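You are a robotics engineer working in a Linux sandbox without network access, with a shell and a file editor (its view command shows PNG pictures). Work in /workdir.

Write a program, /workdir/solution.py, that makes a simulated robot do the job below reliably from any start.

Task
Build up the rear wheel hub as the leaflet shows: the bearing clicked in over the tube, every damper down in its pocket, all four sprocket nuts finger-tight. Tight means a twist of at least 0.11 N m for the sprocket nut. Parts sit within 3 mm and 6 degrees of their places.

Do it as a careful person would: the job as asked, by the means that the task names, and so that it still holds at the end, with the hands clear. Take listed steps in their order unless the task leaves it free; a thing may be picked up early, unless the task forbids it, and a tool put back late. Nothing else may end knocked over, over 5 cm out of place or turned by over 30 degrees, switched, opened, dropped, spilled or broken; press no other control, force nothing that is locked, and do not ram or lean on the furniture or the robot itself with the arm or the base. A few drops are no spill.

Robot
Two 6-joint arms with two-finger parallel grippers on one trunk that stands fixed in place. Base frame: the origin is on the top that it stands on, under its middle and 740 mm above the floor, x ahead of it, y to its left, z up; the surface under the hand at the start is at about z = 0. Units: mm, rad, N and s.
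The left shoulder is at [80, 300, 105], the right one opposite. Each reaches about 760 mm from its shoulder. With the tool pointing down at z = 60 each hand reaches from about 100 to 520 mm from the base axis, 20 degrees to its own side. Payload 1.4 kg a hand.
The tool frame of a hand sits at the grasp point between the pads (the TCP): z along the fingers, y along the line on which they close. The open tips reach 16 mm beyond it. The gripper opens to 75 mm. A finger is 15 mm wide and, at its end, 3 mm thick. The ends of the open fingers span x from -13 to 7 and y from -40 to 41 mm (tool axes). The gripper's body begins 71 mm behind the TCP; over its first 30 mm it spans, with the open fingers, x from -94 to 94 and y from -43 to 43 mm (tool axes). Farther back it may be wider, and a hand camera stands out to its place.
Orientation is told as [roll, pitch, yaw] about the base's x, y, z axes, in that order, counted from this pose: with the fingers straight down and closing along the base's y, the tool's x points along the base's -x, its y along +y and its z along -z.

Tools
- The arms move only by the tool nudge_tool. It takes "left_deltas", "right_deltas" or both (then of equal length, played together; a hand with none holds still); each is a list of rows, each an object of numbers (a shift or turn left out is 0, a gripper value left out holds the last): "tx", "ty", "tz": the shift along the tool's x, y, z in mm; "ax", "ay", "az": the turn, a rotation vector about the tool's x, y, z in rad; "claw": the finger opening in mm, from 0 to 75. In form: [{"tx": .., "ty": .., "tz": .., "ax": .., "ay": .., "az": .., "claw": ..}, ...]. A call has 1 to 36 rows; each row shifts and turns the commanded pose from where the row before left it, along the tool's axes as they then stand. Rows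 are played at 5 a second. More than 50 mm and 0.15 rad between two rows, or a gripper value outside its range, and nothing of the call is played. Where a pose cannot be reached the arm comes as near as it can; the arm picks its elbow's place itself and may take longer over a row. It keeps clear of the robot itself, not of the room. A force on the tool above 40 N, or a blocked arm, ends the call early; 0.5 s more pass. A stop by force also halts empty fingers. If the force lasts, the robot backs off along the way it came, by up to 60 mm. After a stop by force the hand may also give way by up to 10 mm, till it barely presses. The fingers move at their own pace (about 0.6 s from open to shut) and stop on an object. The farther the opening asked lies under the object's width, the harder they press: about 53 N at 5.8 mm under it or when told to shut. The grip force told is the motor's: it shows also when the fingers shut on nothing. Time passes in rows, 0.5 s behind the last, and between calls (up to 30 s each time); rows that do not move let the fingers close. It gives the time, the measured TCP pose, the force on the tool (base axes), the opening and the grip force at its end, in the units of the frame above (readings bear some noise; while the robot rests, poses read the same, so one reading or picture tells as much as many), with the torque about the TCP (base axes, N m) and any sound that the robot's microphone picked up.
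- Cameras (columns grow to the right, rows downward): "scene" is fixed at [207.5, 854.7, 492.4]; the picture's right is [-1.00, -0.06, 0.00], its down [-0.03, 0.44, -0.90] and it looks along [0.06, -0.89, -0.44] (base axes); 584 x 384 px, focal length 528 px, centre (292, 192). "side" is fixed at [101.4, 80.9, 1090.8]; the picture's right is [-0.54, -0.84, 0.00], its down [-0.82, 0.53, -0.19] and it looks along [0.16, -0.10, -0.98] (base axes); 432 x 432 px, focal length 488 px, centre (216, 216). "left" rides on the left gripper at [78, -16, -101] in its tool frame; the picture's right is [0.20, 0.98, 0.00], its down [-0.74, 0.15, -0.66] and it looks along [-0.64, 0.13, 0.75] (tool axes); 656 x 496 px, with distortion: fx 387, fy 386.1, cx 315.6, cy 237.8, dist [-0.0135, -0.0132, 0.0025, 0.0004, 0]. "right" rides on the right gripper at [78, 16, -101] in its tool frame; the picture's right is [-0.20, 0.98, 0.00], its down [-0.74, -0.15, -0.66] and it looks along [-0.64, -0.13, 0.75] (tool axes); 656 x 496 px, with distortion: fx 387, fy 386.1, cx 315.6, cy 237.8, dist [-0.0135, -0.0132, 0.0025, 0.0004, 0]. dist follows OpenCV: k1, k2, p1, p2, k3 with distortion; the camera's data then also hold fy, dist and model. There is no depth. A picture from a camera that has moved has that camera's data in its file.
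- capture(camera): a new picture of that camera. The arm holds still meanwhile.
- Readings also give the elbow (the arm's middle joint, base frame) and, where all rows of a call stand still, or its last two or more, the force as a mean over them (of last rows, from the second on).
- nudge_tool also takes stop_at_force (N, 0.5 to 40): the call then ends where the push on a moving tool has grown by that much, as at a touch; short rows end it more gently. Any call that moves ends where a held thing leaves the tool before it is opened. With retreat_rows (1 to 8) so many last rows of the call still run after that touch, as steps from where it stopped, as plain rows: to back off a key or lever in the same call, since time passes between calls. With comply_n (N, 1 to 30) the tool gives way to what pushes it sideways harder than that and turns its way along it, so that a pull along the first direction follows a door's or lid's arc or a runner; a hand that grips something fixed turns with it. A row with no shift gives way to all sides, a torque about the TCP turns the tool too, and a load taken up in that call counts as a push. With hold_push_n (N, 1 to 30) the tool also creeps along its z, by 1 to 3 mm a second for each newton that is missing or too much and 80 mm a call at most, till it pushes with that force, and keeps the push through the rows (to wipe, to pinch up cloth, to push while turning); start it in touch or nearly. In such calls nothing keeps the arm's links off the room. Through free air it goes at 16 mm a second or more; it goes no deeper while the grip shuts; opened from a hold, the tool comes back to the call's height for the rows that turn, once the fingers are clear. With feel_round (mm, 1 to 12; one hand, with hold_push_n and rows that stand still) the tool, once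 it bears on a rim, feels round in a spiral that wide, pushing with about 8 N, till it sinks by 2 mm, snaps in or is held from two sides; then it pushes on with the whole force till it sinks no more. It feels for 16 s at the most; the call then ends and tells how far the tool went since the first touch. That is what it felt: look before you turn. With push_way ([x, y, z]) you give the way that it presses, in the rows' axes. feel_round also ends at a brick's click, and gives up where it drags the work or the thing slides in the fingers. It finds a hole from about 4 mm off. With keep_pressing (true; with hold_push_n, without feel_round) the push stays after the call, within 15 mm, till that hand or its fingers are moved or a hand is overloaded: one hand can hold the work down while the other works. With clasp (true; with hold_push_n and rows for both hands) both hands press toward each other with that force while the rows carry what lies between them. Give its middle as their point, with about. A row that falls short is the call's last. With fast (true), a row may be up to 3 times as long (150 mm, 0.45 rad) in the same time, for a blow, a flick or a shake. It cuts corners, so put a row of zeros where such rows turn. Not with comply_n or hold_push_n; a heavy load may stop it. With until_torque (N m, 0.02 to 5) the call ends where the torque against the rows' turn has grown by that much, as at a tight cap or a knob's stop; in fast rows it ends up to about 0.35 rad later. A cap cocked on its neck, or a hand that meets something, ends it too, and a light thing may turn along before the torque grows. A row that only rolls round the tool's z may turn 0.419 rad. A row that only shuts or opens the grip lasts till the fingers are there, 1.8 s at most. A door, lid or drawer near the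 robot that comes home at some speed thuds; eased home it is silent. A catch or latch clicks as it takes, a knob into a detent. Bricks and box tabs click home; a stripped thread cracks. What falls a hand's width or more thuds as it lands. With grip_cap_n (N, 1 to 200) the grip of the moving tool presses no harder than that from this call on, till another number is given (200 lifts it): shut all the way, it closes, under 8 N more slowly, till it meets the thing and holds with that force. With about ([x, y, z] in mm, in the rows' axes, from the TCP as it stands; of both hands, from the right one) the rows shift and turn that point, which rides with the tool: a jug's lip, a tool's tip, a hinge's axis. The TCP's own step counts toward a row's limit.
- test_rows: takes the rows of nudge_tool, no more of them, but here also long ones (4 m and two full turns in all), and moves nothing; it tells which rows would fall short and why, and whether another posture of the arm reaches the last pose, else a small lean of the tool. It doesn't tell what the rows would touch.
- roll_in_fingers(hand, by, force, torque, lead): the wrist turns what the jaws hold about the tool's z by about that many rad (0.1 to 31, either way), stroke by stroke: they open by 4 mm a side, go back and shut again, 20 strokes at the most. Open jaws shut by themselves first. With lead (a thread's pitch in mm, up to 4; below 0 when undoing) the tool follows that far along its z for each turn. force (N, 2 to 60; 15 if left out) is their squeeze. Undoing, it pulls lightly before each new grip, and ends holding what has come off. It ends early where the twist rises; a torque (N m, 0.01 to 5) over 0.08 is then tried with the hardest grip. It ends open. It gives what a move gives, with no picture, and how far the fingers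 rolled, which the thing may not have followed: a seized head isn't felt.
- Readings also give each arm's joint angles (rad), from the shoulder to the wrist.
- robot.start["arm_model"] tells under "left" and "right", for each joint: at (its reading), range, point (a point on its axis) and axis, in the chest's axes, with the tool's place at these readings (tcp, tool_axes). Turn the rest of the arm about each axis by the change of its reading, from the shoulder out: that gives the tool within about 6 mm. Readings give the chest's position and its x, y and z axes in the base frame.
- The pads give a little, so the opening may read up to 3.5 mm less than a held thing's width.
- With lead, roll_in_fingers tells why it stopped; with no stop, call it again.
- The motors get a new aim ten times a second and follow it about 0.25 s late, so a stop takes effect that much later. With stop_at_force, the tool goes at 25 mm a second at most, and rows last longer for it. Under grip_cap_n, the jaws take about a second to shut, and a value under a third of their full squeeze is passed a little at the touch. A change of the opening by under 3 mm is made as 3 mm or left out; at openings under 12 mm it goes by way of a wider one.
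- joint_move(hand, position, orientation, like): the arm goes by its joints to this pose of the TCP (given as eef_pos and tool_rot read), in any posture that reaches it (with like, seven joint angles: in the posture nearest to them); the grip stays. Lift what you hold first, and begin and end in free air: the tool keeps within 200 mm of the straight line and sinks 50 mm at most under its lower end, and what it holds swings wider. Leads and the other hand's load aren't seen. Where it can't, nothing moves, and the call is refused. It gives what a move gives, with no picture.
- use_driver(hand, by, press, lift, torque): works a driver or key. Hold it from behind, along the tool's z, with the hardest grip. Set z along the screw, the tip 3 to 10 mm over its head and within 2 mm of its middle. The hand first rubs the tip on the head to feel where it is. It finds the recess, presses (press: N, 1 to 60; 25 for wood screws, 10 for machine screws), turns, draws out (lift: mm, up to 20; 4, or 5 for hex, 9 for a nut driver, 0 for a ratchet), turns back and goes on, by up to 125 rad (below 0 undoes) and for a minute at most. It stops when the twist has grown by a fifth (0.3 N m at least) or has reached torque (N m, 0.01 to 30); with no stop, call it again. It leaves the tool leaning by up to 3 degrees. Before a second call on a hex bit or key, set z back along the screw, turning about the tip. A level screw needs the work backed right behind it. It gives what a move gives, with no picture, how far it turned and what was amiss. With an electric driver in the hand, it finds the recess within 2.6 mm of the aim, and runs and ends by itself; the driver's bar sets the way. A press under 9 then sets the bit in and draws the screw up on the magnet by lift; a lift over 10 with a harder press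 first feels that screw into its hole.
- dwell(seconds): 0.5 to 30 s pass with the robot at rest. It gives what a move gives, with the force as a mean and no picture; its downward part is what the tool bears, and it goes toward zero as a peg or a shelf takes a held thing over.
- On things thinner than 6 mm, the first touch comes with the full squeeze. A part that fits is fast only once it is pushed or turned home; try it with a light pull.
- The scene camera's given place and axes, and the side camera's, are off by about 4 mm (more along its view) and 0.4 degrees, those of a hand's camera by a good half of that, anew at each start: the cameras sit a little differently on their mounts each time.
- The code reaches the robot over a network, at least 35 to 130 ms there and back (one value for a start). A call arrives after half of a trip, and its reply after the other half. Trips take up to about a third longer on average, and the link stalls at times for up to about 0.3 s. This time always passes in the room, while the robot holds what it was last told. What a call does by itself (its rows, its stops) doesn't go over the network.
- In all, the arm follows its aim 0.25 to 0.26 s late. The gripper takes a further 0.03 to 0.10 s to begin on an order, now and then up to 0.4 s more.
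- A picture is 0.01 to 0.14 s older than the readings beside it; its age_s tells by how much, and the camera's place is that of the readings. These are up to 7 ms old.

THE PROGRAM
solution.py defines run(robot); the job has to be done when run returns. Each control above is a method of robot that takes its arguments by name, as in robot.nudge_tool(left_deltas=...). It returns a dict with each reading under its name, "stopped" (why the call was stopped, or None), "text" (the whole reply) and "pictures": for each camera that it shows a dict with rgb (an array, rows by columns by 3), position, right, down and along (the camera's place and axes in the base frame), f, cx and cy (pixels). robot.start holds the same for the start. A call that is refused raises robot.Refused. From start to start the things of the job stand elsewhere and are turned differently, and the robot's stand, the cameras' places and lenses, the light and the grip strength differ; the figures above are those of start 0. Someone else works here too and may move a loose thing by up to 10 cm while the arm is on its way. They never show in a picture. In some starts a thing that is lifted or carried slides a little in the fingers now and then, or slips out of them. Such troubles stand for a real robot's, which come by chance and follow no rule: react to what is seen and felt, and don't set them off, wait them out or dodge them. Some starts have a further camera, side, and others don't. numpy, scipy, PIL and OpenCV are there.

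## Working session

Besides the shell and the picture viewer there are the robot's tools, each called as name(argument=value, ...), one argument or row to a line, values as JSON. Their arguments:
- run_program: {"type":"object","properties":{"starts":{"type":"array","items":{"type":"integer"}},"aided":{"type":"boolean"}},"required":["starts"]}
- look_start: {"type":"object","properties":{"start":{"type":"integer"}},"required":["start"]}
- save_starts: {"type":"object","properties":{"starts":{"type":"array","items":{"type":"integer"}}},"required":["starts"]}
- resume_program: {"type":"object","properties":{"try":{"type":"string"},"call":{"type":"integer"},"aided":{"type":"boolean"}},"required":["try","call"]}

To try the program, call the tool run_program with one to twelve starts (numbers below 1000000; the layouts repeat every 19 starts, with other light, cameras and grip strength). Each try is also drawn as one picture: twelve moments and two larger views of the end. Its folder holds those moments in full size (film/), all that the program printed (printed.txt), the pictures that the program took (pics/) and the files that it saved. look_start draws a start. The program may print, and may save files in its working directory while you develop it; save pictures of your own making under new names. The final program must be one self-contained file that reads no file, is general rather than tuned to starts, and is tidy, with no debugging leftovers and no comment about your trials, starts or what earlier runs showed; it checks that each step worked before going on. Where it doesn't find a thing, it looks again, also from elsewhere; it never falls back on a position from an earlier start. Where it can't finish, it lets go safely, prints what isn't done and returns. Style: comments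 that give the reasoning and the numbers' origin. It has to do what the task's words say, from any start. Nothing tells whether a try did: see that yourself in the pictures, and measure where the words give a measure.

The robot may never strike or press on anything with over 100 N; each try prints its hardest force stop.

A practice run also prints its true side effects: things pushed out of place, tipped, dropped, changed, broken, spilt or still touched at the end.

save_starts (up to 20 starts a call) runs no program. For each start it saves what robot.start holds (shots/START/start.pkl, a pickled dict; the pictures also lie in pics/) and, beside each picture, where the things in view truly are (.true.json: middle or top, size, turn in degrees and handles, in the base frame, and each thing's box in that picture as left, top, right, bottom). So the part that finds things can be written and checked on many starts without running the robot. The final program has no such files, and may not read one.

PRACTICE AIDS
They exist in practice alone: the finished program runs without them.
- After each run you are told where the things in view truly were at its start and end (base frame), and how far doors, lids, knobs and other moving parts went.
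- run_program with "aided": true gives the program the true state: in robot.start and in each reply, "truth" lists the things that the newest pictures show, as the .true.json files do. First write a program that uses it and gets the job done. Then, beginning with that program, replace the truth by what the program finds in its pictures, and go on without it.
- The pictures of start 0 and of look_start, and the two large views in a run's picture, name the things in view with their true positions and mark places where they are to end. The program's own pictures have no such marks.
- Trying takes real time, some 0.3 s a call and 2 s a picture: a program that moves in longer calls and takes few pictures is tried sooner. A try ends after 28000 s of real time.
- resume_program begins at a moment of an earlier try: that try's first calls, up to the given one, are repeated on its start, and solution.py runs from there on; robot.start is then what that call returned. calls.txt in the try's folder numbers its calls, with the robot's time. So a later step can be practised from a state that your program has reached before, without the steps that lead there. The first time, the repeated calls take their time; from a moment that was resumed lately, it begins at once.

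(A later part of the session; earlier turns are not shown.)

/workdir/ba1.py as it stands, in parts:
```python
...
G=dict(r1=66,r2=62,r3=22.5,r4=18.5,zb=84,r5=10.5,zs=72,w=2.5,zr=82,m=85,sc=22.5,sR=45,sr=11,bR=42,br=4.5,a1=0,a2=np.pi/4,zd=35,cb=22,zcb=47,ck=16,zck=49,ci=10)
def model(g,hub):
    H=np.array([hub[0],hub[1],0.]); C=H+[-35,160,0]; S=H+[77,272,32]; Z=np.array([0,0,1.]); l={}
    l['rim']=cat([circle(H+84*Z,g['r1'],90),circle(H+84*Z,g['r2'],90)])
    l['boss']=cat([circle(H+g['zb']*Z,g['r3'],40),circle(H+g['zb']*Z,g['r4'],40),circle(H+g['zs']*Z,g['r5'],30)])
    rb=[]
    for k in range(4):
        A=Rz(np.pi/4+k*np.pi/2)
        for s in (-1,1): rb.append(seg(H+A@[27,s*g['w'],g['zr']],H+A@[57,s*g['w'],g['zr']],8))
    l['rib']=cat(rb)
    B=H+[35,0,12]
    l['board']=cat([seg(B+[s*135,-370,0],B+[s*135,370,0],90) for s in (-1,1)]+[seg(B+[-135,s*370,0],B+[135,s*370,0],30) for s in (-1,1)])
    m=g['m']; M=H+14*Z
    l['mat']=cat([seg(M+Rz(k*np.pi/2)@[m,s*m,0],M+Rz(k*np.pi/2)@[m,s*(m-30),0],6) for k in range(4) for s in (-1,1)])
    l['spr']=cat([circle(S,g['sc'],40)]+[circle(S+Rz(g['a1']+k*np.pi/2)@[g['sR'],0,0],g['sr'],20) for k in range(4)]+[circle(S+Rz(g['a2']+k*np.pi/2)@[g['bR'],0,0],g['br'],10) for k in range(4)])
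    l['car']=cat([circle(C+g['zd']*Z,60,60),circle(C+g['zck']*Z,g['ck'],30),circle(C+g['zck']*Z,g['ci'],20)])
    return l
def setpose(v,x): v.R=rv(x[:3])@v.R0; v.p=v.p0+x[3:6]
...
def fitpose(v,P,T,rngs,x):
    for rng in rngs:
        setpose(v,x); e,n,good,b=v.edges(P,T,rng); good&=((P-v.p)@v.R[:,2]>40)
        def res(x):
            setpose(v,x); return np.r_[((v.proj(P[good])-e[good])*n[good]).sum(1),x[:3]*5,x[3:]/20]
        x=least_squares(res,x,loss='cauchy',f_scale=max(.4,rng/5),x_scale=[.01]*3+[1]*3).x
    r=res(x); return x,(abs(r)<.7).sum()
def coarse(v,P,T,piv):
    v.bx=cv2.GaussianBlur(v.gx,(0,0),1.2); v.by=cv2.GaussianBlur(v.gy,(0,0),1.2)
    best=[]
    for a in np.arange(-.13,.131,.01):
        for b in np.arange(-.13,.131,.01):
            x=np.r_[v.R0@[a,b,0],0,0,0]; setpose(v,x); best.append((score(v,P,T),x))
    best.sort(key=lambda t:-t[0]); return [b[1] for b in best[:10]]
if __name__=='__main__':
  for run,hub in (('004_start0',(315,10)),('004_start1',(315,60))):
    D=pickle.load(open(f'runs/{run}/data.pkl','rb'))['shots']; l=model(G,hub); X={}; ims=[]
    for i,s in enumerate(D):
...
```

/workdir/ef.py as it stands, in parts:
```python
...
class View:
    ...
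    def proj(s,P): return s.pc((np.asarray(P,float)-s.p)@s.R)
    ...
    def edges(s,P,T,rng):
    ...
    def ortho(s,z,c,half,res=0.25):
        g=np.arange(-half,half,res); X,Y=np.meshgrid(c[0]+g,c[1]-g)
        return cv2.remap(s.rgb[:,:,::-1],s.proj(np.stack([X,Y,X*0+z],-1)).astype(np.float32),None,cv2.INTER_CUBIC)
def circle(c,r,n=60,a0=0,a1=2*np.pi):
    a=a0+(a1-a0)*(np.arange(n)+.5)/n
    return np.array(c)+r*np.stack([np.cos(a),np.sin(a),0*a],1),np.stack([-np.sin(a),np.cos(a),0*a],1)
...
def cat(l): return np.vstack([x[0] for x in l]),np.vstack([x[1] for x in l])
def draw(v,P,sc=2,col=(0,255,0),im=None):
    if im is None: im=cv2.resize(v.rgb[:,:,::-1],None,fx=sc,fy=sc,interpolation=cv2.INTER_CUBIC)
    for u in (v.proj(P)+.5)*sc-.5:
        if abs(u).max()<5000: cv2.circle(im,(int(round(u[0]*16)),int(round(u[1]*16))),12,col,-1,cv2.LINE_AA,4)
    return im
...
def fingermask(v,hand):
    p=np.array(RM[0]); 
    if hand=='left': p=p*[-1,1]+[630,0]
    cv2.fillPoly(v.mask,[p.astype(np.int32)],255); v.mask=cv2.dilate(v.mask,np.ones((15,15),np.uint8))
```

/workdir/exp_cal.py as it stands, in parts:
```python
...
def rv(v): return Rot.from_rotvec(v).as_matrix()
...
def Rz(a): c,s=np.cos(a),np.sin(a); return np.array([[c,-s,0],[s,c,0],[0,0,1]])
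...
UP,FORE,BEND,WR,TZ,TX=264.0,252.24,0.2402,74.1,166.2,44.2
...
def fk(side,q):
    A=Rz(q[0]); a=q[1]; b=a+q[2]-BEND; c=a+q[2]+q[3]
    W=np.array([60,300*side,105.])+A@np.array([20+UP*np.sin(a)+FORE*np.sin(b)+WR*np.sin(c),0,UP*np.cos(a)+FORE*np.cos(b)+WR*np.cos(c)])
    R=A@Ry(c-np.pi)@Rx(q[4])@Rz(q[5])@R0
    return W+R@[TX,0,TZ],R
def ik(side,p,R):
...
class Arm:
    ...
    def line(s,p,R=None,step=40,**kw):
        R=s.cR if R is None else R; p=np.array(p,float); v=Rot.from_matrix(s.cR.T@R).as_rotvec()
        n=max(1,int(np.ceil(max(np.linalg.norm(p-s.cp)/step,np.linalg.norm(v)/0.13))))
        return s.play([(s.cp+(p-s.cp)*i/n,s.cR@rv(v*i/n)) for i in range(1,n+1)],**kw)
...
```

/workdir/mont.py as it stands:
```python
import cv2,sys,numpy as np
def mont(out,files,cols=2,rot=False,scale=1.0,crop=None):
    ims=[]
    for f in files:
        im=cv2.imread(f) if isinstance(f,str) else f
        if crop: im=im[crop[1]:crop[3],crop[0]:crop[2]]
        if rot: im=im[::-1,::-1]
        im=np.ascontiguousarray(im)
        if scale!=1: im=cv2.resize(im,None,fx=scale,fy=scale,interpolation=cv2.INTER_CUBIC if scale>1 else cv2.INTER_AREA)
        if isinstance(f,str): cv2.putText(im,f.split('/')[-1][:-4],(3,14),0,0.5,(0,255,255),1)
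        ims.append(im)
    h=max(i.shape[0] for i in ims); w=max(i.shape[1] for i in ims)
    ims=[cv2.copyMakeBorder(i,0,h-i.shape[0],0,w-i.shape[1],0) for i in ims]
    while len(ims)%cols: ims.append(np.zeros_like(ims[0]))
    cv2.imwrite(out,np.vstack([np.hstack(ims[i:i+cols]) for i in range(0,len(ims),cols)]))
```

View /workdir/v/a.png

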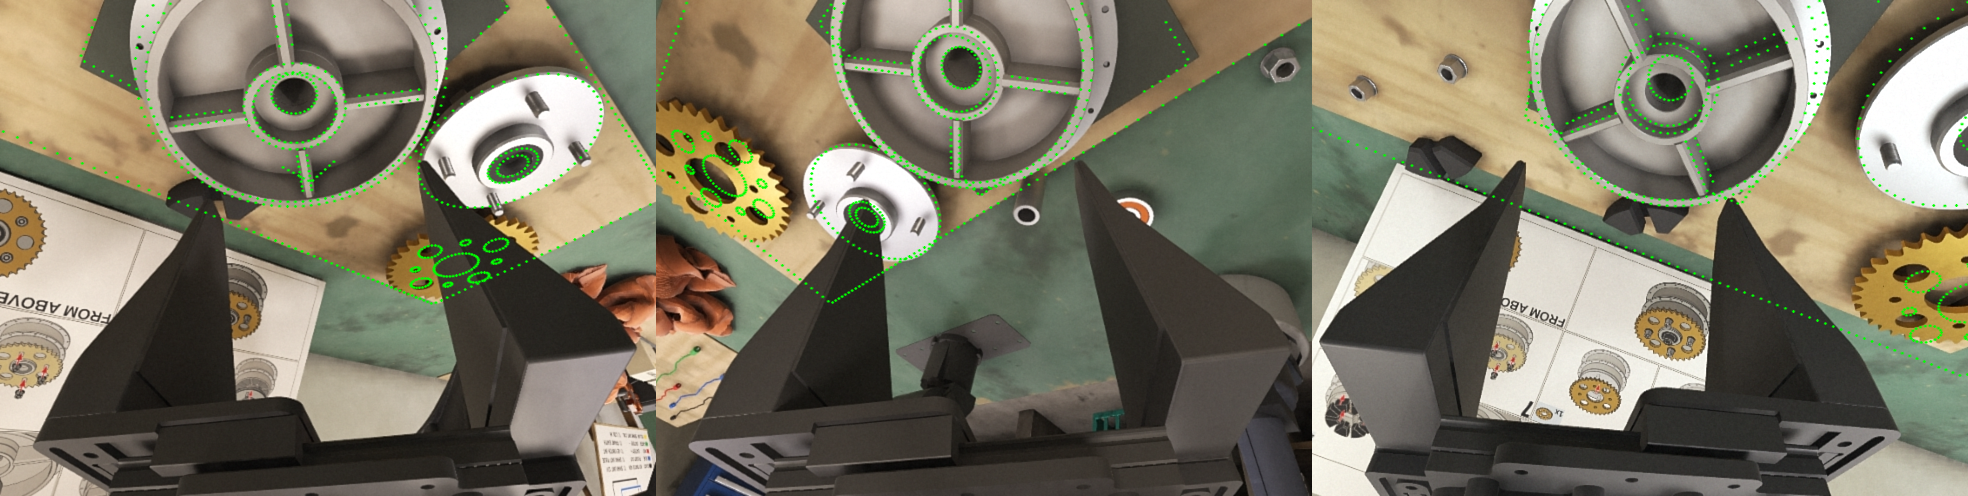

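```bash
cd /workdir; cat >> ef.py <<'E'
def gridded(im,half,res,step=10):
    im=im.copy(); n=im.shape[0]
    for k in np.arange(-(half//step)*step,half,step):
        u=int(round((k+half)/res)); c=(0,0,255) if k==0 else (255,255,0)
        o=im.copy(); cv2.line(o,(u,0),(u,n),c,1); cv2.line(o,(0,u),(n,u),c,1); im=cv2.addWeighted(o,.35,im,.65,0)
    return im
E
python3 -c "
from ba1 import *
D=pickle.load(open('runs/004_start0/data.pkl','rb'))['shots']; X=pickle.load(open('runs/004_start0_X.pkl','rb'))
ims=[]
for i in (5,10):
    v=View(D[i]['pic']); setpose(v,X[i]); ims.append(gridded(v.ortho(84,(315,10),80,.2),80,.2))
mont('v/a.png',ims,2)
"
```

```text
(no output)
```

View /workdir/v/a.png

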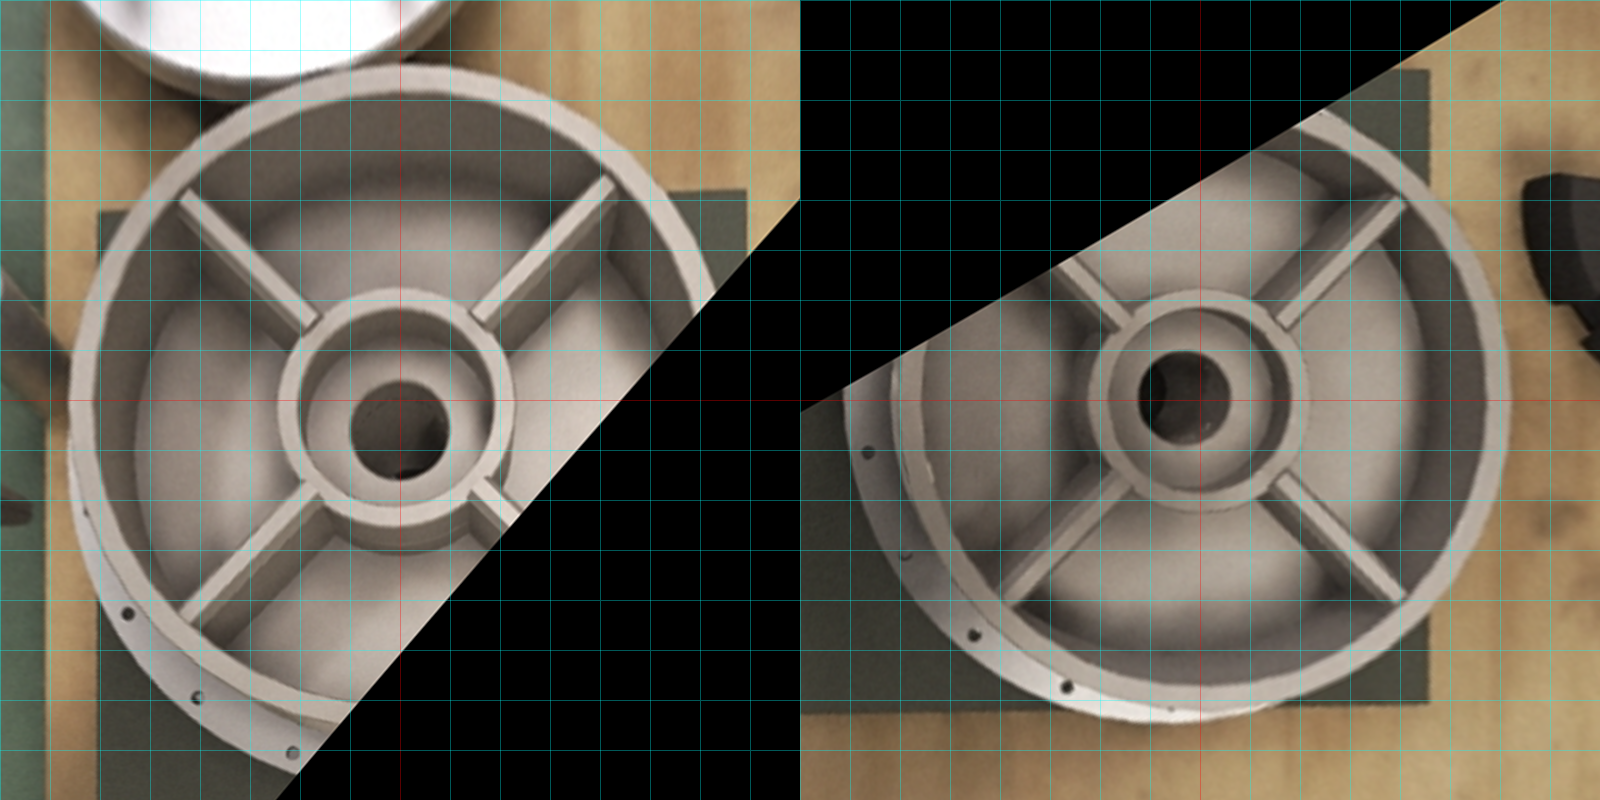

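```bash
cd /workdir; cat > ba2.py <<'E'
from ba1 import *
import ba1
G.update(r1=65,r2=60,r3=23,r4=19,w=1.7,zr=83,m=88,zs=72,r5=10.3,sc=24,sR=47,sr=11,ck=17,zd=37)
def joint(V,X,G,free,parts,rng):
    obs=[]
    for (v,hub,pp),x in zip(V,X):
        setpose(v,x); l=model(G,hub); P,T=cat([l[k] for k in pp or parts]); e,n,good,b=v.edges(P,T,rng); good&=((P-v.p)@v.R[:,2]>40); obs.append((e[good],n[good],good))
    g=np.array([G[k] for k in free],float); X=[x.copy() for x in X]
    for it in range(4):
        Hs=np.eye(len(g))*1e-2; bs=np.zeros(len(g)); keep=[]; inl=0
        mods={}
        for (v,hub,pp),x,(e,n,good) in zip(V,X,obs):
            key=(hub,pp)
            if key not in mods:
                f=lambda gg: cat([model({**G,**dict(zip(free,gg))},hub)[k] for k in pp or parts])[0]
                mods[key]=[f(g)]+[f(g+np.eye(len(g))[j]*.01) for j in range(len(g))]
            M=mods[key]
            def res(x,P): setpose(v,x); return ((v.proj(P[good])-e)*n).sum(1)
            r=res(x,M[0]); Jx=np.array([(res(x+np.eye(6)[j]*1e-4,M[0])-r)/1e-4 for j in range(6)]).T
            Jg=np.array([(res(x,P)-r)/.01 for P in M[1:]]).T; w=1/(1+(r/max(.4,rng/5))**2); inl+=(abs(r)<.7).sum()
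            A=Jx.T@(Jx*w[:,None])+np.diag([1,1,1,1e-4,1e-4,1e-4]); B=Jx.T@(Jg*w[:,None]); bx=Jx.T@(w*r); Ai=np.linalg.inv(A)
            Hs+=Jg.T@(Jg*w[:,None])-B.T@Ai@B; bs+=Jg.T@(w*r)-B.T@Ai@bx; keep.append((Ai,B,bx))
        dg=-np.linalg.solve(Hs,bs); g+=dg
        X=[x-Ai@(bx+B@dg) for x,(Ai,B,bx) in zip(X,keep)]
    G.update(zip(free,g)); print(inl,{k:round(float(G[k]),2) for k in free})
    return X
if __name__=='__main__':
    V=[];X=[]
    for run,hub in (('004_start0',(315,10)),('004_start1',(315,60))):
        D=pickle.load(open(f'runs/{run}/data.pkl','rb'))['shots']; l=model(G,hub)
        for i,s in enumerate(D):
            if s['tag']!='hub': continue
            v=View(s['pic']); fingermask(v,s['hand']); v.s=s
            P,T=cat([l[k] for k in ('rim','boss','rib')]); P2,T2=cat([l[k] for k in ('rim','boss','rib','board')])
            c=[fitpose(v,P2,T2,(15,8,4,2),fitpose(v,P,T,(10,6,4),x)[0]) for x in coarse(v,P,T,None)]
            x,n=max(c,key=lambda t:t[1]); V.append((v,hub,None)); X.append(x); print(n,end=' ')
    for rng in (4,3,3,2,2): X=joint(V,X,G,['r1','r2','r3','r4','zb','r5','zs','w','zr','m','zd'],('rim','boss','rib','board','mat','car'),rng)
    pickle.dump((X,G),open('runs/X2.pkl','wb'))
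    ims=[]
    for i,z,c in ((5,32,(392,282)),(0,G['zd'],(280,170))):
        v=V[i][0]; setpose(v,X[i]); ims.append(gridded(v.ortho(z,c,80,.25),80,.25))
    setpose(V[14][0],X[14]); ims.append(draw(V[14][0],cat(list(model(G,(315,10)).values()))[0],1))
    mont('v/a.png',ims,3)
E
time python3 ba2.py
```

```text
216 203 211 183 172 203 245 215 203 182 254 174 217 205 212 203 200 211 213 208 203 194 198 202 211 191 177 184 228 200 198 227 185 200 188 217 196 173 232 229 193 194 196 212 183 10572 {'r1': 64.02, 'r2': 58.86, 'r3': 23.03, 'r4': 19.08, 'zb': 81.74, 'r5': 10.07, 'zs': 71.39, 'w': 1.81, 'zr': 81.81, 'm': 87.26, 'zd': 36.57}
11728 {'r1': 63.23, 'r2': 58.12, 'r3': 22.99, 'r4': 19.06, 'zb': 80.69, 'r5': 10.01, 'zs': 70.71, 'w': 1.94, 'zr': 81.5, 'm': 86.49, 'zd': 36.28}
13314 {'r1': 62.46, 'r2': 57.45, 'r3': 22.84, 'r4': 18.95, 'zb': 80.14, 'r5': 9.93, 'zs': 70.38, 'w': 1.74, 'zr': 82.49, 'm': 85.55, 'zd': 35.81}
15096 {'r1': 62.13, 'r2': 57.17, 'r3': 22.76, 'r4': 18.89, 'zb': 79.99, 'r5': 9.9, 'zs': 70.33, 'w': 1.62, 'zr': 82.72, 'm': 85.16, 'zd': 35.38}
15226 {'r1': 62.08, 'r2': 57.13, 'r3': 22.75, 'r4': 18.88, 'zb': 79.97, 'r5': 9.9, 'zs': 70.31, 'w': 1.62, 'zr': 82.71, 'm': 85.11, 'zd': 35.23}
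real	0m54.865s
user	0m53.963s
sys	0m1.044s
```

View /workdir/v/a.png

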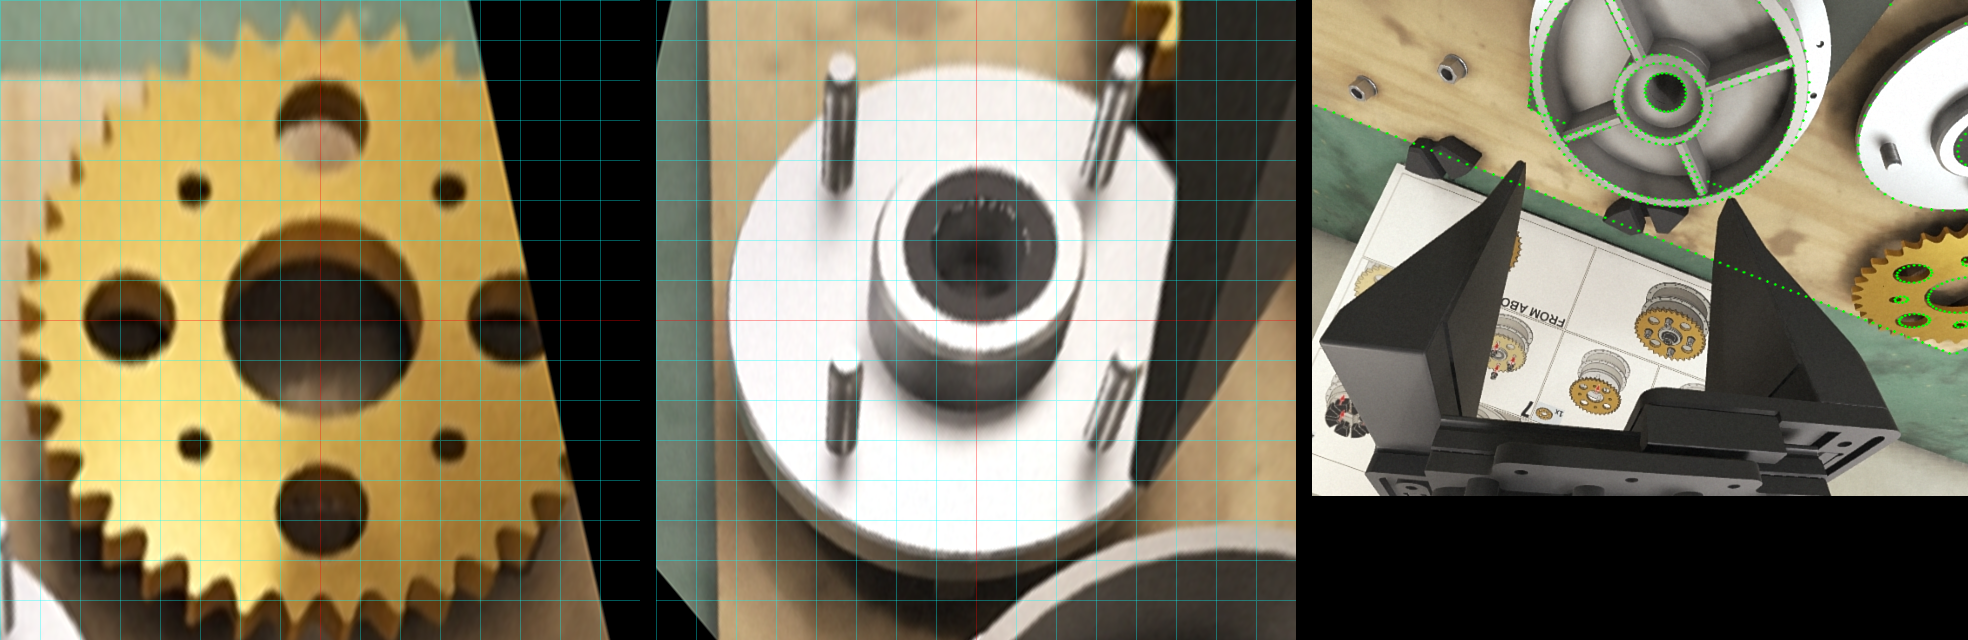

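```bash
cd /workdir; python3 - <<'E'
import re
s=open('ba1.py').read()
s=s.replace("""l['car']=cat([circle(C+g['zd']*Z,60,60),circle(C+g['zck']*Z,g['ck'],30),circle(C+g['zck']*Z,g['ci'],20)])""",
"""l['car']=cat([circle(C+g['zd']*Z,g['cd'],60),circle(C+g['zck']*Z,g['ck'],30),circle(C+g['zck']*Z,g['ci'],20),circle(C+g['zcb']*Z,g['cb'],30)]+[circle(C+Rz(np.pi/4+k*np.pi/2)@[g['stR'],0,g['stz']],g['str'],8) for k in range(4)])""")
s=s.replace("G=dict(","G=dict(cd=60,stR=45,stz=53,str=3.3,")
open('ba1.py','w').write(s)
E
cat > ba3.py <<'E'
from ba2 import *
X2,G2=pickle.load(open('runs/X2.pkl','rb')); G.update(G2); G.update(sc=25,sR=48,sr=11.5,bR=45,br=4.4,zd=34.5,ck=17.5,ci=11,zck=48,zcb=48,cb=22.8)
V=[];X=[];j=0
for run,hub in (('004_start0',(315,10)),('004_start1',(315,60))):
    D=pickle.load(open(f'runs/{run}/data.pkl','rb'))['shots']; l=model(G,hub)
    for i,s in enumerate(D):
        v=View(s['pic']); fingermask(v,s['hand']); v.s=s
        if s['tag']=='hub': x=X2[j]; j+=1; pp=('rim','boss','rib','board','mat','car','spr')
        else:
            k='car' if s['tag'][0:2]=='sp' else 'spr'; pp=('car','spr','board')
            P,T=l[k]; P2,T2=cat([l[k] for k in pp])
            x0=[X[-1]] if s['tag']=='step' and V[-1][0].s['tag']=='step' else coarse(v,P2,T2,None)
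            c=[fitpose(v,P2,T2,(15,8,4,2),fitpose(v,P,T,(15,10,6,4),x)[0]) for x in x0]
            x,n=max(c,key=lambda t:t[1]); print(n,end=' ')
        V.append((v,hub,pp)); X.append(x)
for rng in (3,3,2,2,2): X=joint(V,X,G,'r1 r2 r3 r4 zb r5 zs w zr m zd cd sc sR sr bR br ck ci zck zcb cb stR stz str'.split(),None,rng)
out=[]
for (v,hub,pp),x in zip(V,X):
    setpose(v,x); P,T=cat([model(G,hub)[k] for k in pp]); x,n=fitpose(v,P,T,(2,),x); setpose(v,x)
    out.append(dict({k:v.s[k] for k in ('tag','hand','p','R','q','F','T')},hub=hub,Rc=v.R,pc=v.p,Rc0=v.R0,pc0=v.p0,n=n,x=x))
pickle.dump((out,G),open('runs/X3.pkl','wb'))
ims=[]
for i in (25,26,28): setpose(V[i][0],X[i]); ims.append(draw(V[i][0],cat(list(model(G,(315,10)).values()))[0],2)[:460,300:1000])
mont('v/a.png',ims,3)
E
time python3 ba3.py | tail -n 2
```

```text
30354 {'r1': 62.04, 'r2': 57.09, 'r3': 22.74, 'r4': 18.87, 'zb': 79.95, 'r5': 9.89, 'zs': 70.3, 'w': 1.61, 'zr': 82.68, 'm': 85.07, 'zd': 35.15, 'cd': 59.28, 'sc': 25.23, 'sR': 48.18, 'sr': 11.69, 'bR': 45.16, 'br': 4.24, 'ck': 17.74, 'ci': 11.4, 'zck': 47.22, 'zcb': 46.92, 'cb': 23.46, 'stR': 45.04, 'stz': 53.35, 'str': 2.95}
30346 {'r1': 62.04, 'r2': 57.1, 'r3': 22.74, 'r4': 18.87, 'zb': 79.95, 'r5': 9.89, 'zs': 70.3, 'w': 1.61, 'zr': 82.69, 'm': 85.07, 'zd': 35.15, 'cd': 59.28, 'sc': 25.23, 'sR': 48.18, 'sr': 11.69, 'bR': 45.16, 'br': 4.24, 'ck': 17.74, 'ci': 11.4, 'zck': 47.22, 'zcb': 46.92, 'cb': 23.46, 'stR': 45.03, 'stz': 53.35, 'str': 2.95}
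real	0m45.920s
user	0m44.707s
sys	0m1.372s
```

View /workdir/v/a.png

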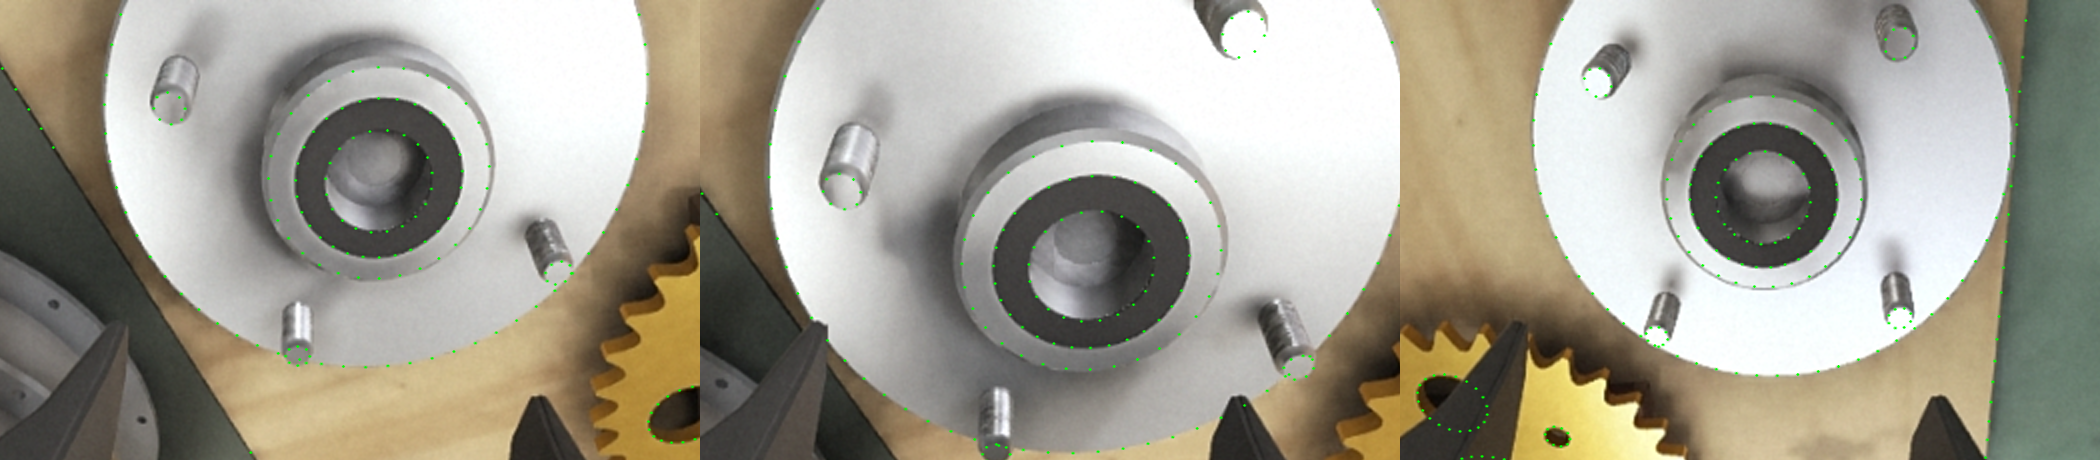

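```bash
cd /workdir
cat > em.py <<'E'
from ef import *
out,G=pickle.load(open('runs/X3.pkl','rb'))
for hub in ((315,10),(315,60)):
  for hand,side in (('right',-1),('left',1)):
    O=[o for o in out if o['hub']==hub and o['hand']==hand]
    mR=np.mean([o['R'].T@o['Rc0'] for o in O],0); mp=np.mean([o['R'].T@(o['pc0']-o['p']) for o in O],0)
    print(hand,mp.round(2),mR.round(4).tolist())
    for o in O[:31]:
        if hub[1]==60 and hand=='left' and o['tag']!='hub': continue
        R=o['Rc']@o['Rc0'].T@o['R']; p=o['pc']-R@mp
        q=ik(side,p,R)
        print(o['tag'][:4],o['n'],'q',o['q'].round(2),'dp',(p-o['p']).round(1),'dr',np.degrees(o['x'][:3]).round(1),'dq',np.degrees(q-o['q']).round(2))
E
python3 em.py | sed 's/  */ /g'
```

```text
right [ 78.85 16.32 -99.37] [[-0.2014, -0.7386, -0.6434], [0.9795, -0.1519, -0.1322], [-0.0001, -0.6568, 0.7541]]
hub 548 q [ 0.88 0.45 1.15 1.29 -0. -0. ] dp [-5.1 1.4 -1.5] dr [0.8 1.2 0.2] dq [ 0.11 -0.36 0.97 -0.39 1.47 -0.26]
hub 473 q [ 0.88 0.66 0.92 1.45 -0. -0. ] dp [-3.8 1.7 -1.7] dr [ 0.9 1.1 -0.2] dq [-0.05 -0.36 1.09 -0.61 1.43 -0.25]
hub 510 q [ 1.01 0.41 1.23 1.3 -0.02 0.87] dp [-4.5 0.5 -3.6] dr [ 0.4 1.4 -0.2] dq [ 0.07 -0.13 0.79 -0.3 1.24 -0.51]
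hub 432 q [ 1.04 0.37 1.35 1.31 -0.02 1.54] dp [-4.3 -0.3 -4.3] dr [ 0.3 1.4 -0.5] dq [-0.03 -0.02 0.71 -0.12 1.34 -0.62]
hub 349 q [ 1.03 0.49 1.25 1.4 -0. 1.55] dp [-4.6 1.5 -3.6] dr [ 0.6 1.2 -0.6] dq [ 0.14 -0.01 0.69 -0.45 1.38 -0.76]
hub 535 q [ 1.05 0.19 1.48 1.23 -0.04 1.54] dp [-5.4 0.5 -3.6] dr [ 0.3 1.4 -0.1] dq [ 0.23 -0.06 0.48 0.18 1.25 -0.62]
hub 579 q [ 0.88 0.22 1.33 1.2 -0. 0. ] dp [-6.3 1.9 -0.9] dr [0.6 1. 0.6] dq [ 0.39 -0.42 0.62 -0.11 1.2 -0.19]
hub 341 q [ 0.76 0.42 1.22 1.31 0.02 -0.87] dp [-4.1 1.4 0.9] dr [ 1. 0.8 -0. ] dq [ 0.02 -0.6 0.86 -0.4 1.25 -0.29]
hub 347 q [ 0.72 0.37 1.35 1.32 0.02 -1.54] dp [-3.4 1.6 1.4] dr [ 1.2 0.8 -0.2] dq [-0.02 -0.66 0.9 -0.42 1.34 -0.31]
hub 329 q [ 0.73 0.49 1.26 1.39 0. -1.54] dp [-1.7 0.5 1.6] dr [ 1.3 0.8 -0.7] dq [-0.45 -0.64 0.77 -0.43 1.6 -0.24]
hub 383 q [ 0.7 0.12 1.49 1.24 0.05 -1.52] dp [-5. 1.6 2.6] dr [1.2 0.6 0.2] dq [ 0.16 -0.78 0.62 -0.08 1.21 -0.26]
hub 521 q [ 0.88 0.39 1.33 1.12 0. -0. ] dp [-3.5 -0.3 -1.7] dr [0.7 1.1 0. ] dq [-0.25 -0.39 0.91 -0.31 1.36 -0.09]
left [ 78.18 -16.56 -100.7 ] [[0.2041, -0.7375, -0.6438], [0.9789, 0.1531, 0.135], [-0.0009, -0.6578, 0.7532]]
hub 350 q [-0.85 0.38 1.26 1.25 -0. 0. ] dp [ -8.5 -12.4 8.7] dr [-1.9 -5.1 -1.4] dq [-3.3 -3.58 3.47 -4.59 3.1 1.03]
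hub 324 q [-0.85 0.59 1.04 1.41 0. 0. ] dp [ -7.6 -12.8 6.2] dr [-1.9 -5.1 -1.8] dq [-3.05 -3.97 4.61 -5.42 2.9 0.98]
hub 459 q [-0.72 0.35 1.32 1.28 -0.03 0.87] dp [ -8.3 -11.3 7.2] dr [-1.3 -5.1 -1.6] dq [-3.21 -3.72 3.43 -4.22 2.82 0.97]
hub 484 q [-0.69 0.32 1.42 1.3 -0.02 1.54] dp [ -7.6 -12.8 8. ] dr [-1.3 -4.9 -1.8] dq [-3.28 -3.33 2.78 -3.93 2.42 1.12]
hub 456 q [-0.7 0.43 1.34 1.37 -0. 1.54] dp [ -5.9 -12.3 6.6] dr [-1.4 -4.9 -1.7] dq [-2.83 -3.36 3.13 -4.26 2.24 1.06]
hub 500 q [-0.67 0.13 1.54 1.22 -0.04 1.53] dp [ -8.6 -11.8 10.2] dr [-1.1 -5. -1.5] dq [-3.47 -3.36 2.28 -3.52 2.73 1.26]
hub 317 q [-0.85 0.16 1.4 1.18 0. 0. ] dp [ -8.3 -10.1 10.7] dr [-1.8 -5.1 -0.7] dq [-3.52 -3.33 2.51 -3.75 3.69 1.49]
hub 315 q [-0.98 0.35 1.32 1.28 0.03 -0.87] dp [ -7.3 -13.3 10.6] dr [-2.6 -4.8 -1.4] dq [-3.2 -2.88 2.39 -4.2 3.02 1.11]
hub 323 q [-1.01 0.32 1.44 1.29 0.02 -1.54] dp [ -5.9 -15.6 11.6] dr [-3. -4.5 -1.5] dq [-3.18 -2.47 1.63 -4.1 2.58 1.21]
hub 300 q [-1. 0.43 1.34 1.37 0. -1.54] dp [ -6.7 -17.3 9.6] dr [-3.1 -4.5 -2. ] dq [-3.2 -2.56 1.93 -4.26 2.37 1.07]
hub 334 q [-1.04 0.05 1.57 1.23 0.06 -1.52] dp [ -9.3 -14.3 15.4] dr [-3. -4.5 -1.2] dq [-3.99 -2.19 0.75 -3.17 3.19 1.8 ]
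hub 342 q [-0.85 0.33 1.41 1.1 0.01 -0. ] dp [ -8.1 -11.7 9.2] dr [-1.9 -5.1 -1.3] dq [-3.3 -3.53 3.28 -4.32 3.17 0.91]
spro 315 q [-0.54 -0.08 1.87 1.16 -0. -0. ] dp [-4.5 -6.9 6.7] dr [-0.8 -5.4 -1.5] dq [-3.28 -4.58 2.76 -3.08 2.6 1.22]
spro 295 q [-0.54 0.16 1.72 1.26 0.01 0. ] dp [-3.8 -7.6 4. ] dr [-0.9 -5.4 -2. ] dq [-2.95 -4.48 3.55 -4.04 2.13 0.97]
spro 261 q [-0.54 0.18 1.84 1.13 0.01 0.01] dp [-3.1 -6.9 4.5] dr [-1. -5.4 -1.9] dq [-2.79 -4.61 3.63 -4.02 2.08 0.78]
spro 302 q [-0.36 0.08 1.75 1.31 0. 0.83] dp [-4.3 -6.5 3.9] dr [ 0. -5.1 -2. ] dq [-2.81 -4.42 2.98 -3.34 1.95 0.57]
spro 263 q [-0.3 -0.09 1.92 1.32 0. 1.56] dp [-3.2 -6.7 6.6] dr [ 0. -5.2 -2.1] dq [-2.81 -4.29 2.18 -2.79 1.68 0.57]
spro 192 q [-0.7 0.07 1.75 1.32 -0. -0.82] dp [-2.4 -9.4 6.7] dr [-1.8 -5.3 -1.7] dq [-3.24 -3.94 2.43 -3.73 2.3 1.33]
spro 149 q [-0.77 -0.09 1.91 1.32 0. -1.56] dp [ -1. -10.2 8.5] dr [-3.7 -4.6 -1.1] dq [-2.29 -4.16 2. -3.77 0.77 1.23]
spro 293 q [-0.54 0.38 1.52 1.44 0. -0. ] dp [-2.5 -8. 0.5] dr [-1.4 -5.5 -2.4] dq [-2.52 -4.4 4.24 -5.12 1.72 0.51]
gold 172 q [-0.05 0.2 1.56 1.18 0. -0. ] dp [-4.4 1. 6.9] dr [ 1.7 -5. -1.3] dq [-0.96 -5.57 5.18 -4.52 1.81 -0.79]
gold 169 q [-0.05 0.47 1.3 1.37 0. 0. ] dp [-3.8 -0.2 4.4] dr [ 1.4 -5.2 -1.8] dq [-0.99 -6.07 6.9 -5.99 1.7 -0.91]
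gold 170 q [-0.05 0.47 1.44 1.23 0. 0. ] dp [-3.3 0.4 4.2] dr [ 1.5 -5.1 -1.7] dq [-0.95 -5.61 6.51 -5.76 1.74 -0.86]
gold 178 q [0.08 0.37 1.45 1.32 0.01 0.86] dp [-3.8 -1.6 4.4] dr [ 1.9 -4.4 -2.3] dq [-1.07 -5.06 5.19 -4.72 1.51 -1.24]
gold 181 q [ 0.12 0.2 1.66 1.28 -0. 1.62] dp [-2.7 -1.1 6.3] dr [ 1.8 -4.3 -2. ] dq [-0.71 -4.49 3.86 -3.88 1.23 -1.35]
gold 220 q [-0.19 0.37 1.45 1.32 -0. -0.86] dp [-1.4 -0.3 6.9] dr [ 0.6 -5.5 -1.7] dq [-1.01 -5.59 5.71 -5.47 1.71 -0.73]
gold 180 q [-0.23 0.2 1.66 1.28 -0. -1.62] dp [ 0.9 -2. 10. ] dr [ 0.3 -5.4 -1.7] dq [-1.15 -4.76 3.92 -4.32 1.57 -0.6 ]
step 180 q [-0.05 0.43 1.44 1.27 0. -0. ] dp [-3.6 -1.2 3.6] dr [ 1.4 -5. -2. ] dq [-1.16 -5.5 6.26 -5.61 1.69 -0.91]
step 178 q [-0.05 0.43 1.44 1.27 0. -0. ] dp [-3.4 -0.9 3.6] dr [ 1.4 -5.1 -2. ] dq [-1.15 -5.6 6.25 -5.59 1.7 -0.87]
step 183 q [-0.06 0.42 1.45 1.27 0. -0. ] dp [-3.4 -0.5 3.6] dr [ 1.4 -5. -1.9] dq [-1.04 -5.56 6.21 -5.58 1.68 -0.94]
step 185 q [-0.05 0.42 1.46 1.27 0. -0. ] dp [-3.4 -0.7 3.8] dr [ 1.4 -5.1 -2. ] dq [-1.18 -5.55 6.11 -5.54 1.7 -0.96]
right [ 77.78 16. -98.97] [[-0.2022, -0.7387, -0.643], [0.9793, -0.1523, -0.133], [0.0003, -0.6566, 0.7542]]
hub 504 q [ 0.96 0.67 0.8 1.42 -0. -0. ] dp [-0.3 3.1 -3.1] dr [-1.1 -0. -1. ] dq [ 0.52 2.23 -3.12 1.81 -0.9 -1.27]
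hub 456 q [ 1.07 0.62 0.91 1.42 -0.02 0.88] dp [-1.8 -0.4 -3.6] dr [-1.2 -0.4 -1.2] dq [ 0.55 0.85 -0.35 0.54 -1.18 -1.6 ]
hub 368 q [ 1.1 0.56 1.07 1.41 -0.01 1.56] dp [-1.7 -3.8 -4.1] dr [-1.2 -0.6 -1.2] dq [ 0.44 -0.06 1.1 -0.16 -1.31 -1.57]
hub 452 q [ 1.11 0.35 1.28 1.27 -0.04 1.55] dp [-2.4 -3.2 -4.6] dr [-1.1 -0.4 -1.2] dq [ 0.62 -0.11 1.22 -0.23 -1.24 -1.51]
hub 527 q [ 0.96 0.39 1.1 1.25 -0. 0. ] dp [-1.2 3. -2.3] dr [-1.1 0. -0.9] dq [ 0.69 1.55 -1.96 1.28 -1.1 -1.26]
hub 313 q [ 0.84 0.61 0.92 1.41 0.02 -0.88] dp [ 3.4 1.9 -2.4] dr [-1. -0.1 -0.9] dq [ 0.1 1.91 -2.87 1.61 -0.94 -0.96]
hub 297 q [ 0.81 0.55 1.09 1.4 0.02 -1.56] dp [ 4.4 -0.8 -3.3] dr [-0.8 -0.3 -0.9] dq [-0.23 0.9 -0.85 0.35 -0.82 -0.43]
hub 352 q [ 0.79 0.26 1.32 1.26 0.04 -1.54] dp [ 4.2 -1. -2.5] dr [-0.7 -0.1 -0.9] dq [-0.29 0.66 -0.45 0.13 -0.64 -0.48]
hub 462 q [0.95 0.58 1.05 1.21 0. 0. ] dp [ 1.2 1.6 -2.4] dr [-1.1 -0.1 -1.2] dq [ 0.26 1.56 -2.05 1.36 -1.08 -1.21]
left [ 78.11 -15.98 -100.73] [[0.2036, -0.7385, -0.6428], [0.979, 0.1536, 0.1337], [0.0, -0.6565, 0.7543]]
hub 325 q [-0.75 0.23 1.46 1.2 -0. -0. ] dp [0.1 1. 0.3] dr [ 3.1 -1.1 -1.7] dq [-1.39 1.21 -1.66 1.79 2.89 -0.92]
hub 295 q [-0.75 0.43 1.3 1.32 0. -0. ] dp [0.8 0.3 1. ] dr [ 2.9 -1. -2. ] dq [-1.22 1.51 -2.27 2.01 2.71 -1.01]
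hub 501 q [-0.61 0.21 1.49 1.24 -0.03 0.85] dp [ 1.4 0.9 -1.1] dr [ 2.8 -1. -1.9] dq [-1.17 1.22 -1.67 1.25 2.71 -1.26]
hub 456 q [-0.57 0.18 1.59 1.27 -0.02 1.52] dp [ 1.7 1.2 -1.8] dr [ 2.9 -1.1 -2.1] dq [-0.97 1.22 -1.55 0.99 2.81 -1.42]
hub 425 q [-0.59 0.29 1.54 1.31 -0. 1.53] dp [ 3.6 2.5 -1.1] dr [ 2.6 -1.1 -2. ] dq [-0.71 1.21 -1.71 1.05 2.82 -1.32]
hub 486 q [-0.55 -0.01 1.7 1.22 -0.05 1.5 ] dp [ 1.6 1.7 -2.2] dr [ 3. -1.1 -1.7] dq [-1.02 0.98 -1.17 0.85 2.92 -1.32]
hub 337 q [-0.75 0.01 1.56 1.17 -0. 0. ] dp [ 0.5 2. -0.5] dr [ 3.1 -1.1 -1. ] dq [-1.35 1.05 -1.26 1.51 2.94 -0.89]
hub 343 q [-0.91 0.2 1.51 1.23 0.03 -0.85] dp [1.4 2.6 1.6] dr [ 3.2 -1.5 -1.6] dq [-1.1 1.01 -1.26 1.84 2.93 -1.08]
hub 324 q [-0.94 0.18 1.6 1.27 0.02 -1.52] dp [2.5 3.8 1.8] dr [ 3.3 -1.7 -1.7] dq [-0.92 0.89 -0.89 1.71 3.13 -1.13]
hub 307 q [-0.92 0.28 1.54 1.32 0. -1.53] dp [2. 2.1 2.4] dr [ 3.1 -1.7 -2.3] dq [-1.06 0.91 -1.04 1.63 3.26 -1.17]
hub 405 q [-0.97 -0.07 1.68 1.24 0.06 -1.5 ] dp [1.4 3.9 0.9] dr [ 3.5 -1.9 -1.3] dq [-1.11 0.75 -0.49 1.6 3.31 -1.06]
hub 300 q [-0.75 0.19 1.59 1.06 0. -0. ] dp [0.6 1.2 0. ] dr [ 3.2 -1.2 -1.6] dq [-1.39 1.19 -1.54 1.75 2.97 -1.13]
```

```bash
cd /workdir; cat > em2.py <<'E'
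from ef import *
from scipy.optimize import least_squares
out,G=pickle.load(open('runs/X3.pkl','rb'))
def grav(q):
    a=q[1]; b=a+q[2]-BEND; c=a+q[2]+q[3]
    t3=0.8*np.sin(c)*200+0.8*20; t2=t3+1.6*FORE*np.sin(b); t1=t2+2.8*UP*np.sin(a)
    return np.array([t1,t2,t3])/1000
groups=dict(off=6,bt=3,br=3,ct=3,cr=3,gain=6,grav=3,len=3,fr=6)
def pred(o,side,P):
    q=o['q']+P['off']*.05+P['gain']*.02*(o['q']-[0,.43,1.27,1.44,0,0]); q[1:4]+=P['grav']*.02*grav(o['q'])
    p,R=fk(side,q); B=np.array([60,300*side,105.]); A=rv(P['br']*.05)
    p=B+A@(p-B)+P['bt']*15; R=A@R
    mp=o['R'].T@(o['pc0']-o['p']); mR=o['R'].T@o['Rc0']
    return p+R@(mp+P['ct']*3),R@rv(P['cr']*.01)@mR
for use in (['off','ct','cr'],['off','bt','ct','cr'],['off','bt','br','ct','cr'],['off','bt','ct','cr','grav'],['off','bt','br','ct','cr','grav'],['off','bt','br','ct','cr','grav','gain']):
  print(use)
  for hub in ((315,10),(315,60)):
   for hand,side in (('right',-1),('left',1)):
    O=[o for o in out if o['hub']==hub and o['hand']==hand and o['n']>160]
    def un(x):
        P={k:np.zeros(n) for k,n in groups.items()}; i=0
        for k in use: P[k]=x[i:i+groups[k]]; i+=groups[k]
        return P
    def res(x,raw=False):
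        P=un(x); r=[]
        for o in O:
            p,R=pred(o,side,P); a=np.array([0,-30,150.])
            r.append(np.r_[(p+R@a)-(o['pc']+o['Rc']@a),Rot.from_matrix(R@o['Rc'].T).as_rotvec()*150])
        return np.array(r) if raw else np.r_[np.ravel(r),x*.3]
    x=least_squares(res,np.zeros(sum(groups[k] for k in use))).x; r=res(x,True)
    print('  ',hub[1],hand,len(O),'rms',r.std(0).round(2), {k:v.round(2).tolist() for k,v in un(x).items() if k in use} if len(use)==6 else '')
E
python3 em2.py
python3 -c "
import cv2,numpy as np
from mont import mont
mont('v/a.png',[f'shots/{s}/pics/000_left.png' for s in (0,1,2,3,4,5)],3,False,2,(180,140,460,260))
"
```

```text
['off', 'ct', 'cr']
   10 right 12 rms [1.04 0.79 1.4  0.38 0.36 0.54] 
   10 left 43 rms [2.02 5.53 2.34 0.82 0.55 0.43] 
   60 right 9 rms [0.71 0.75 0.87 0.19 0.24 0.42] 
   60 left 44 rms [1.31 1.52 0.96 1.11 0.4  0.35] 
['off', 'bt', 'ct', 'cr']
   10 right 12 rms [0.85 0.7  1.03 0.37 0.55 0.56] 
   10 left 43 rms [0.47 0.59 0.41 0.61 0.41 0.4 ] 
   60 right 9 rms [0.65 0.48 0.63 0.35 0.37 0.43] 
   60 left 44 rms [0.34 0.53 0.4  0.97 0.42 0.35] 
['off', 'bt', 'br', 'ct', 'cr']
   10 right 12 rms [0.72 0.7  0.4  0.23 0.21 0.32] 
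   10 left 43 rms [0.47 0.56 0.37 0.23 0.34 0.4 ] 
   60 right 9 rms [0.59 0.46 0.45 0.14 0.14 0.39] 
   60 left 44 rms [0.36 0.51 0.33 0.29 0.34 0.36] 
['off', 'bt', 'ct', 'cr', 'grav']
   10 right 12 rms [0.8  0.7  1.02 0.36 0.56 0.56] 
   10 left 43 rms [0.48 0.58 0.38 0.57 0.42 0.4 ] 
   60 right 9 rms [0.63 0.5  0.62 0.29 0.4  0.43] 
   60 left 44 rms [0.33 0.53 0.39 0.88 0.45 0.35] 
['off', 'bt', 'br', 'ct', 'cr', 'grav']
   10 right 12 rms [0.71 0.67 0.36 0.24 0.22 0.33] {'off': [-0.16, -0.17, -0.15, -0.08, 1.06, 0.12], 'bt': [-0.03, -0.02, -0.02], 'br': [-0.44, -0.36, -0.16], 'ct': [0.1, 0.15, -0.46], 'cr': [-0.15, 0.08, 0.14], 'grav': [0.48, 1.01, 0.65]}
   10 left 43 rms [0.47 0.56 0.37 0.19 0.26 0.4 ] {'off': [-0.07, 0.01, -0.08, -1.71, 0.6, -0.55], 'bt': [-1.3, -0.14, 0.05], 'br': [-0.13, -0.23, -0.07], 'ct': [0.73, -0.27, -1.61], 'cr': [-0.44, -0.07, -0.05], 'grav': [0.26, 1.27, 2.26]}
   60 right 9 rms [0.59 0.47 0.44 0.11 0.15 0.39] {'off': [0.01, -0.28, 0.69, -0.33, 0.0, -0.46], 'bt': [0.12, -0.13, 0.38], 'br': [-0.38, -0.19, 0.01], 'ct': [-1.05, 0.54, 0.53], 'cr': [-0.15, 0.46, -0.3], 'grav': [0.18, -0.61, -0.34]}
   60 left 44 rms [0.35 0.51 0.3  0.21 0.25 0.36] {'off': [-0.11, 0.18, 0.05, 0.38, 0.86, -0.46], 'bt': [0.29, -0.28, -0.22], 'br': [-0.07, -0.37, -0.11], 'ct': [-0.16, -0.49, -0.75], 'cr': [0.67, -0.08, 0.32], 'grav': [0.15, -0.04, 4.05]}
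['off', 'bt', 'br', 'ct', 'cr', 'grav', 'gain']
   10 right 12 rms [0.71 0.65 0.35 0.21 0.21 0.29] 
   10 left 43 rms [0.45 0.55 0.37 0.2  0.25 0.35] 
   60 right 9 rms [0.55 0.46 0.42 0.14 0.14 0.3 ] 
   60 left 44 rms [0.33 0.51 0.29 0.21 0.25 0.28] 
```

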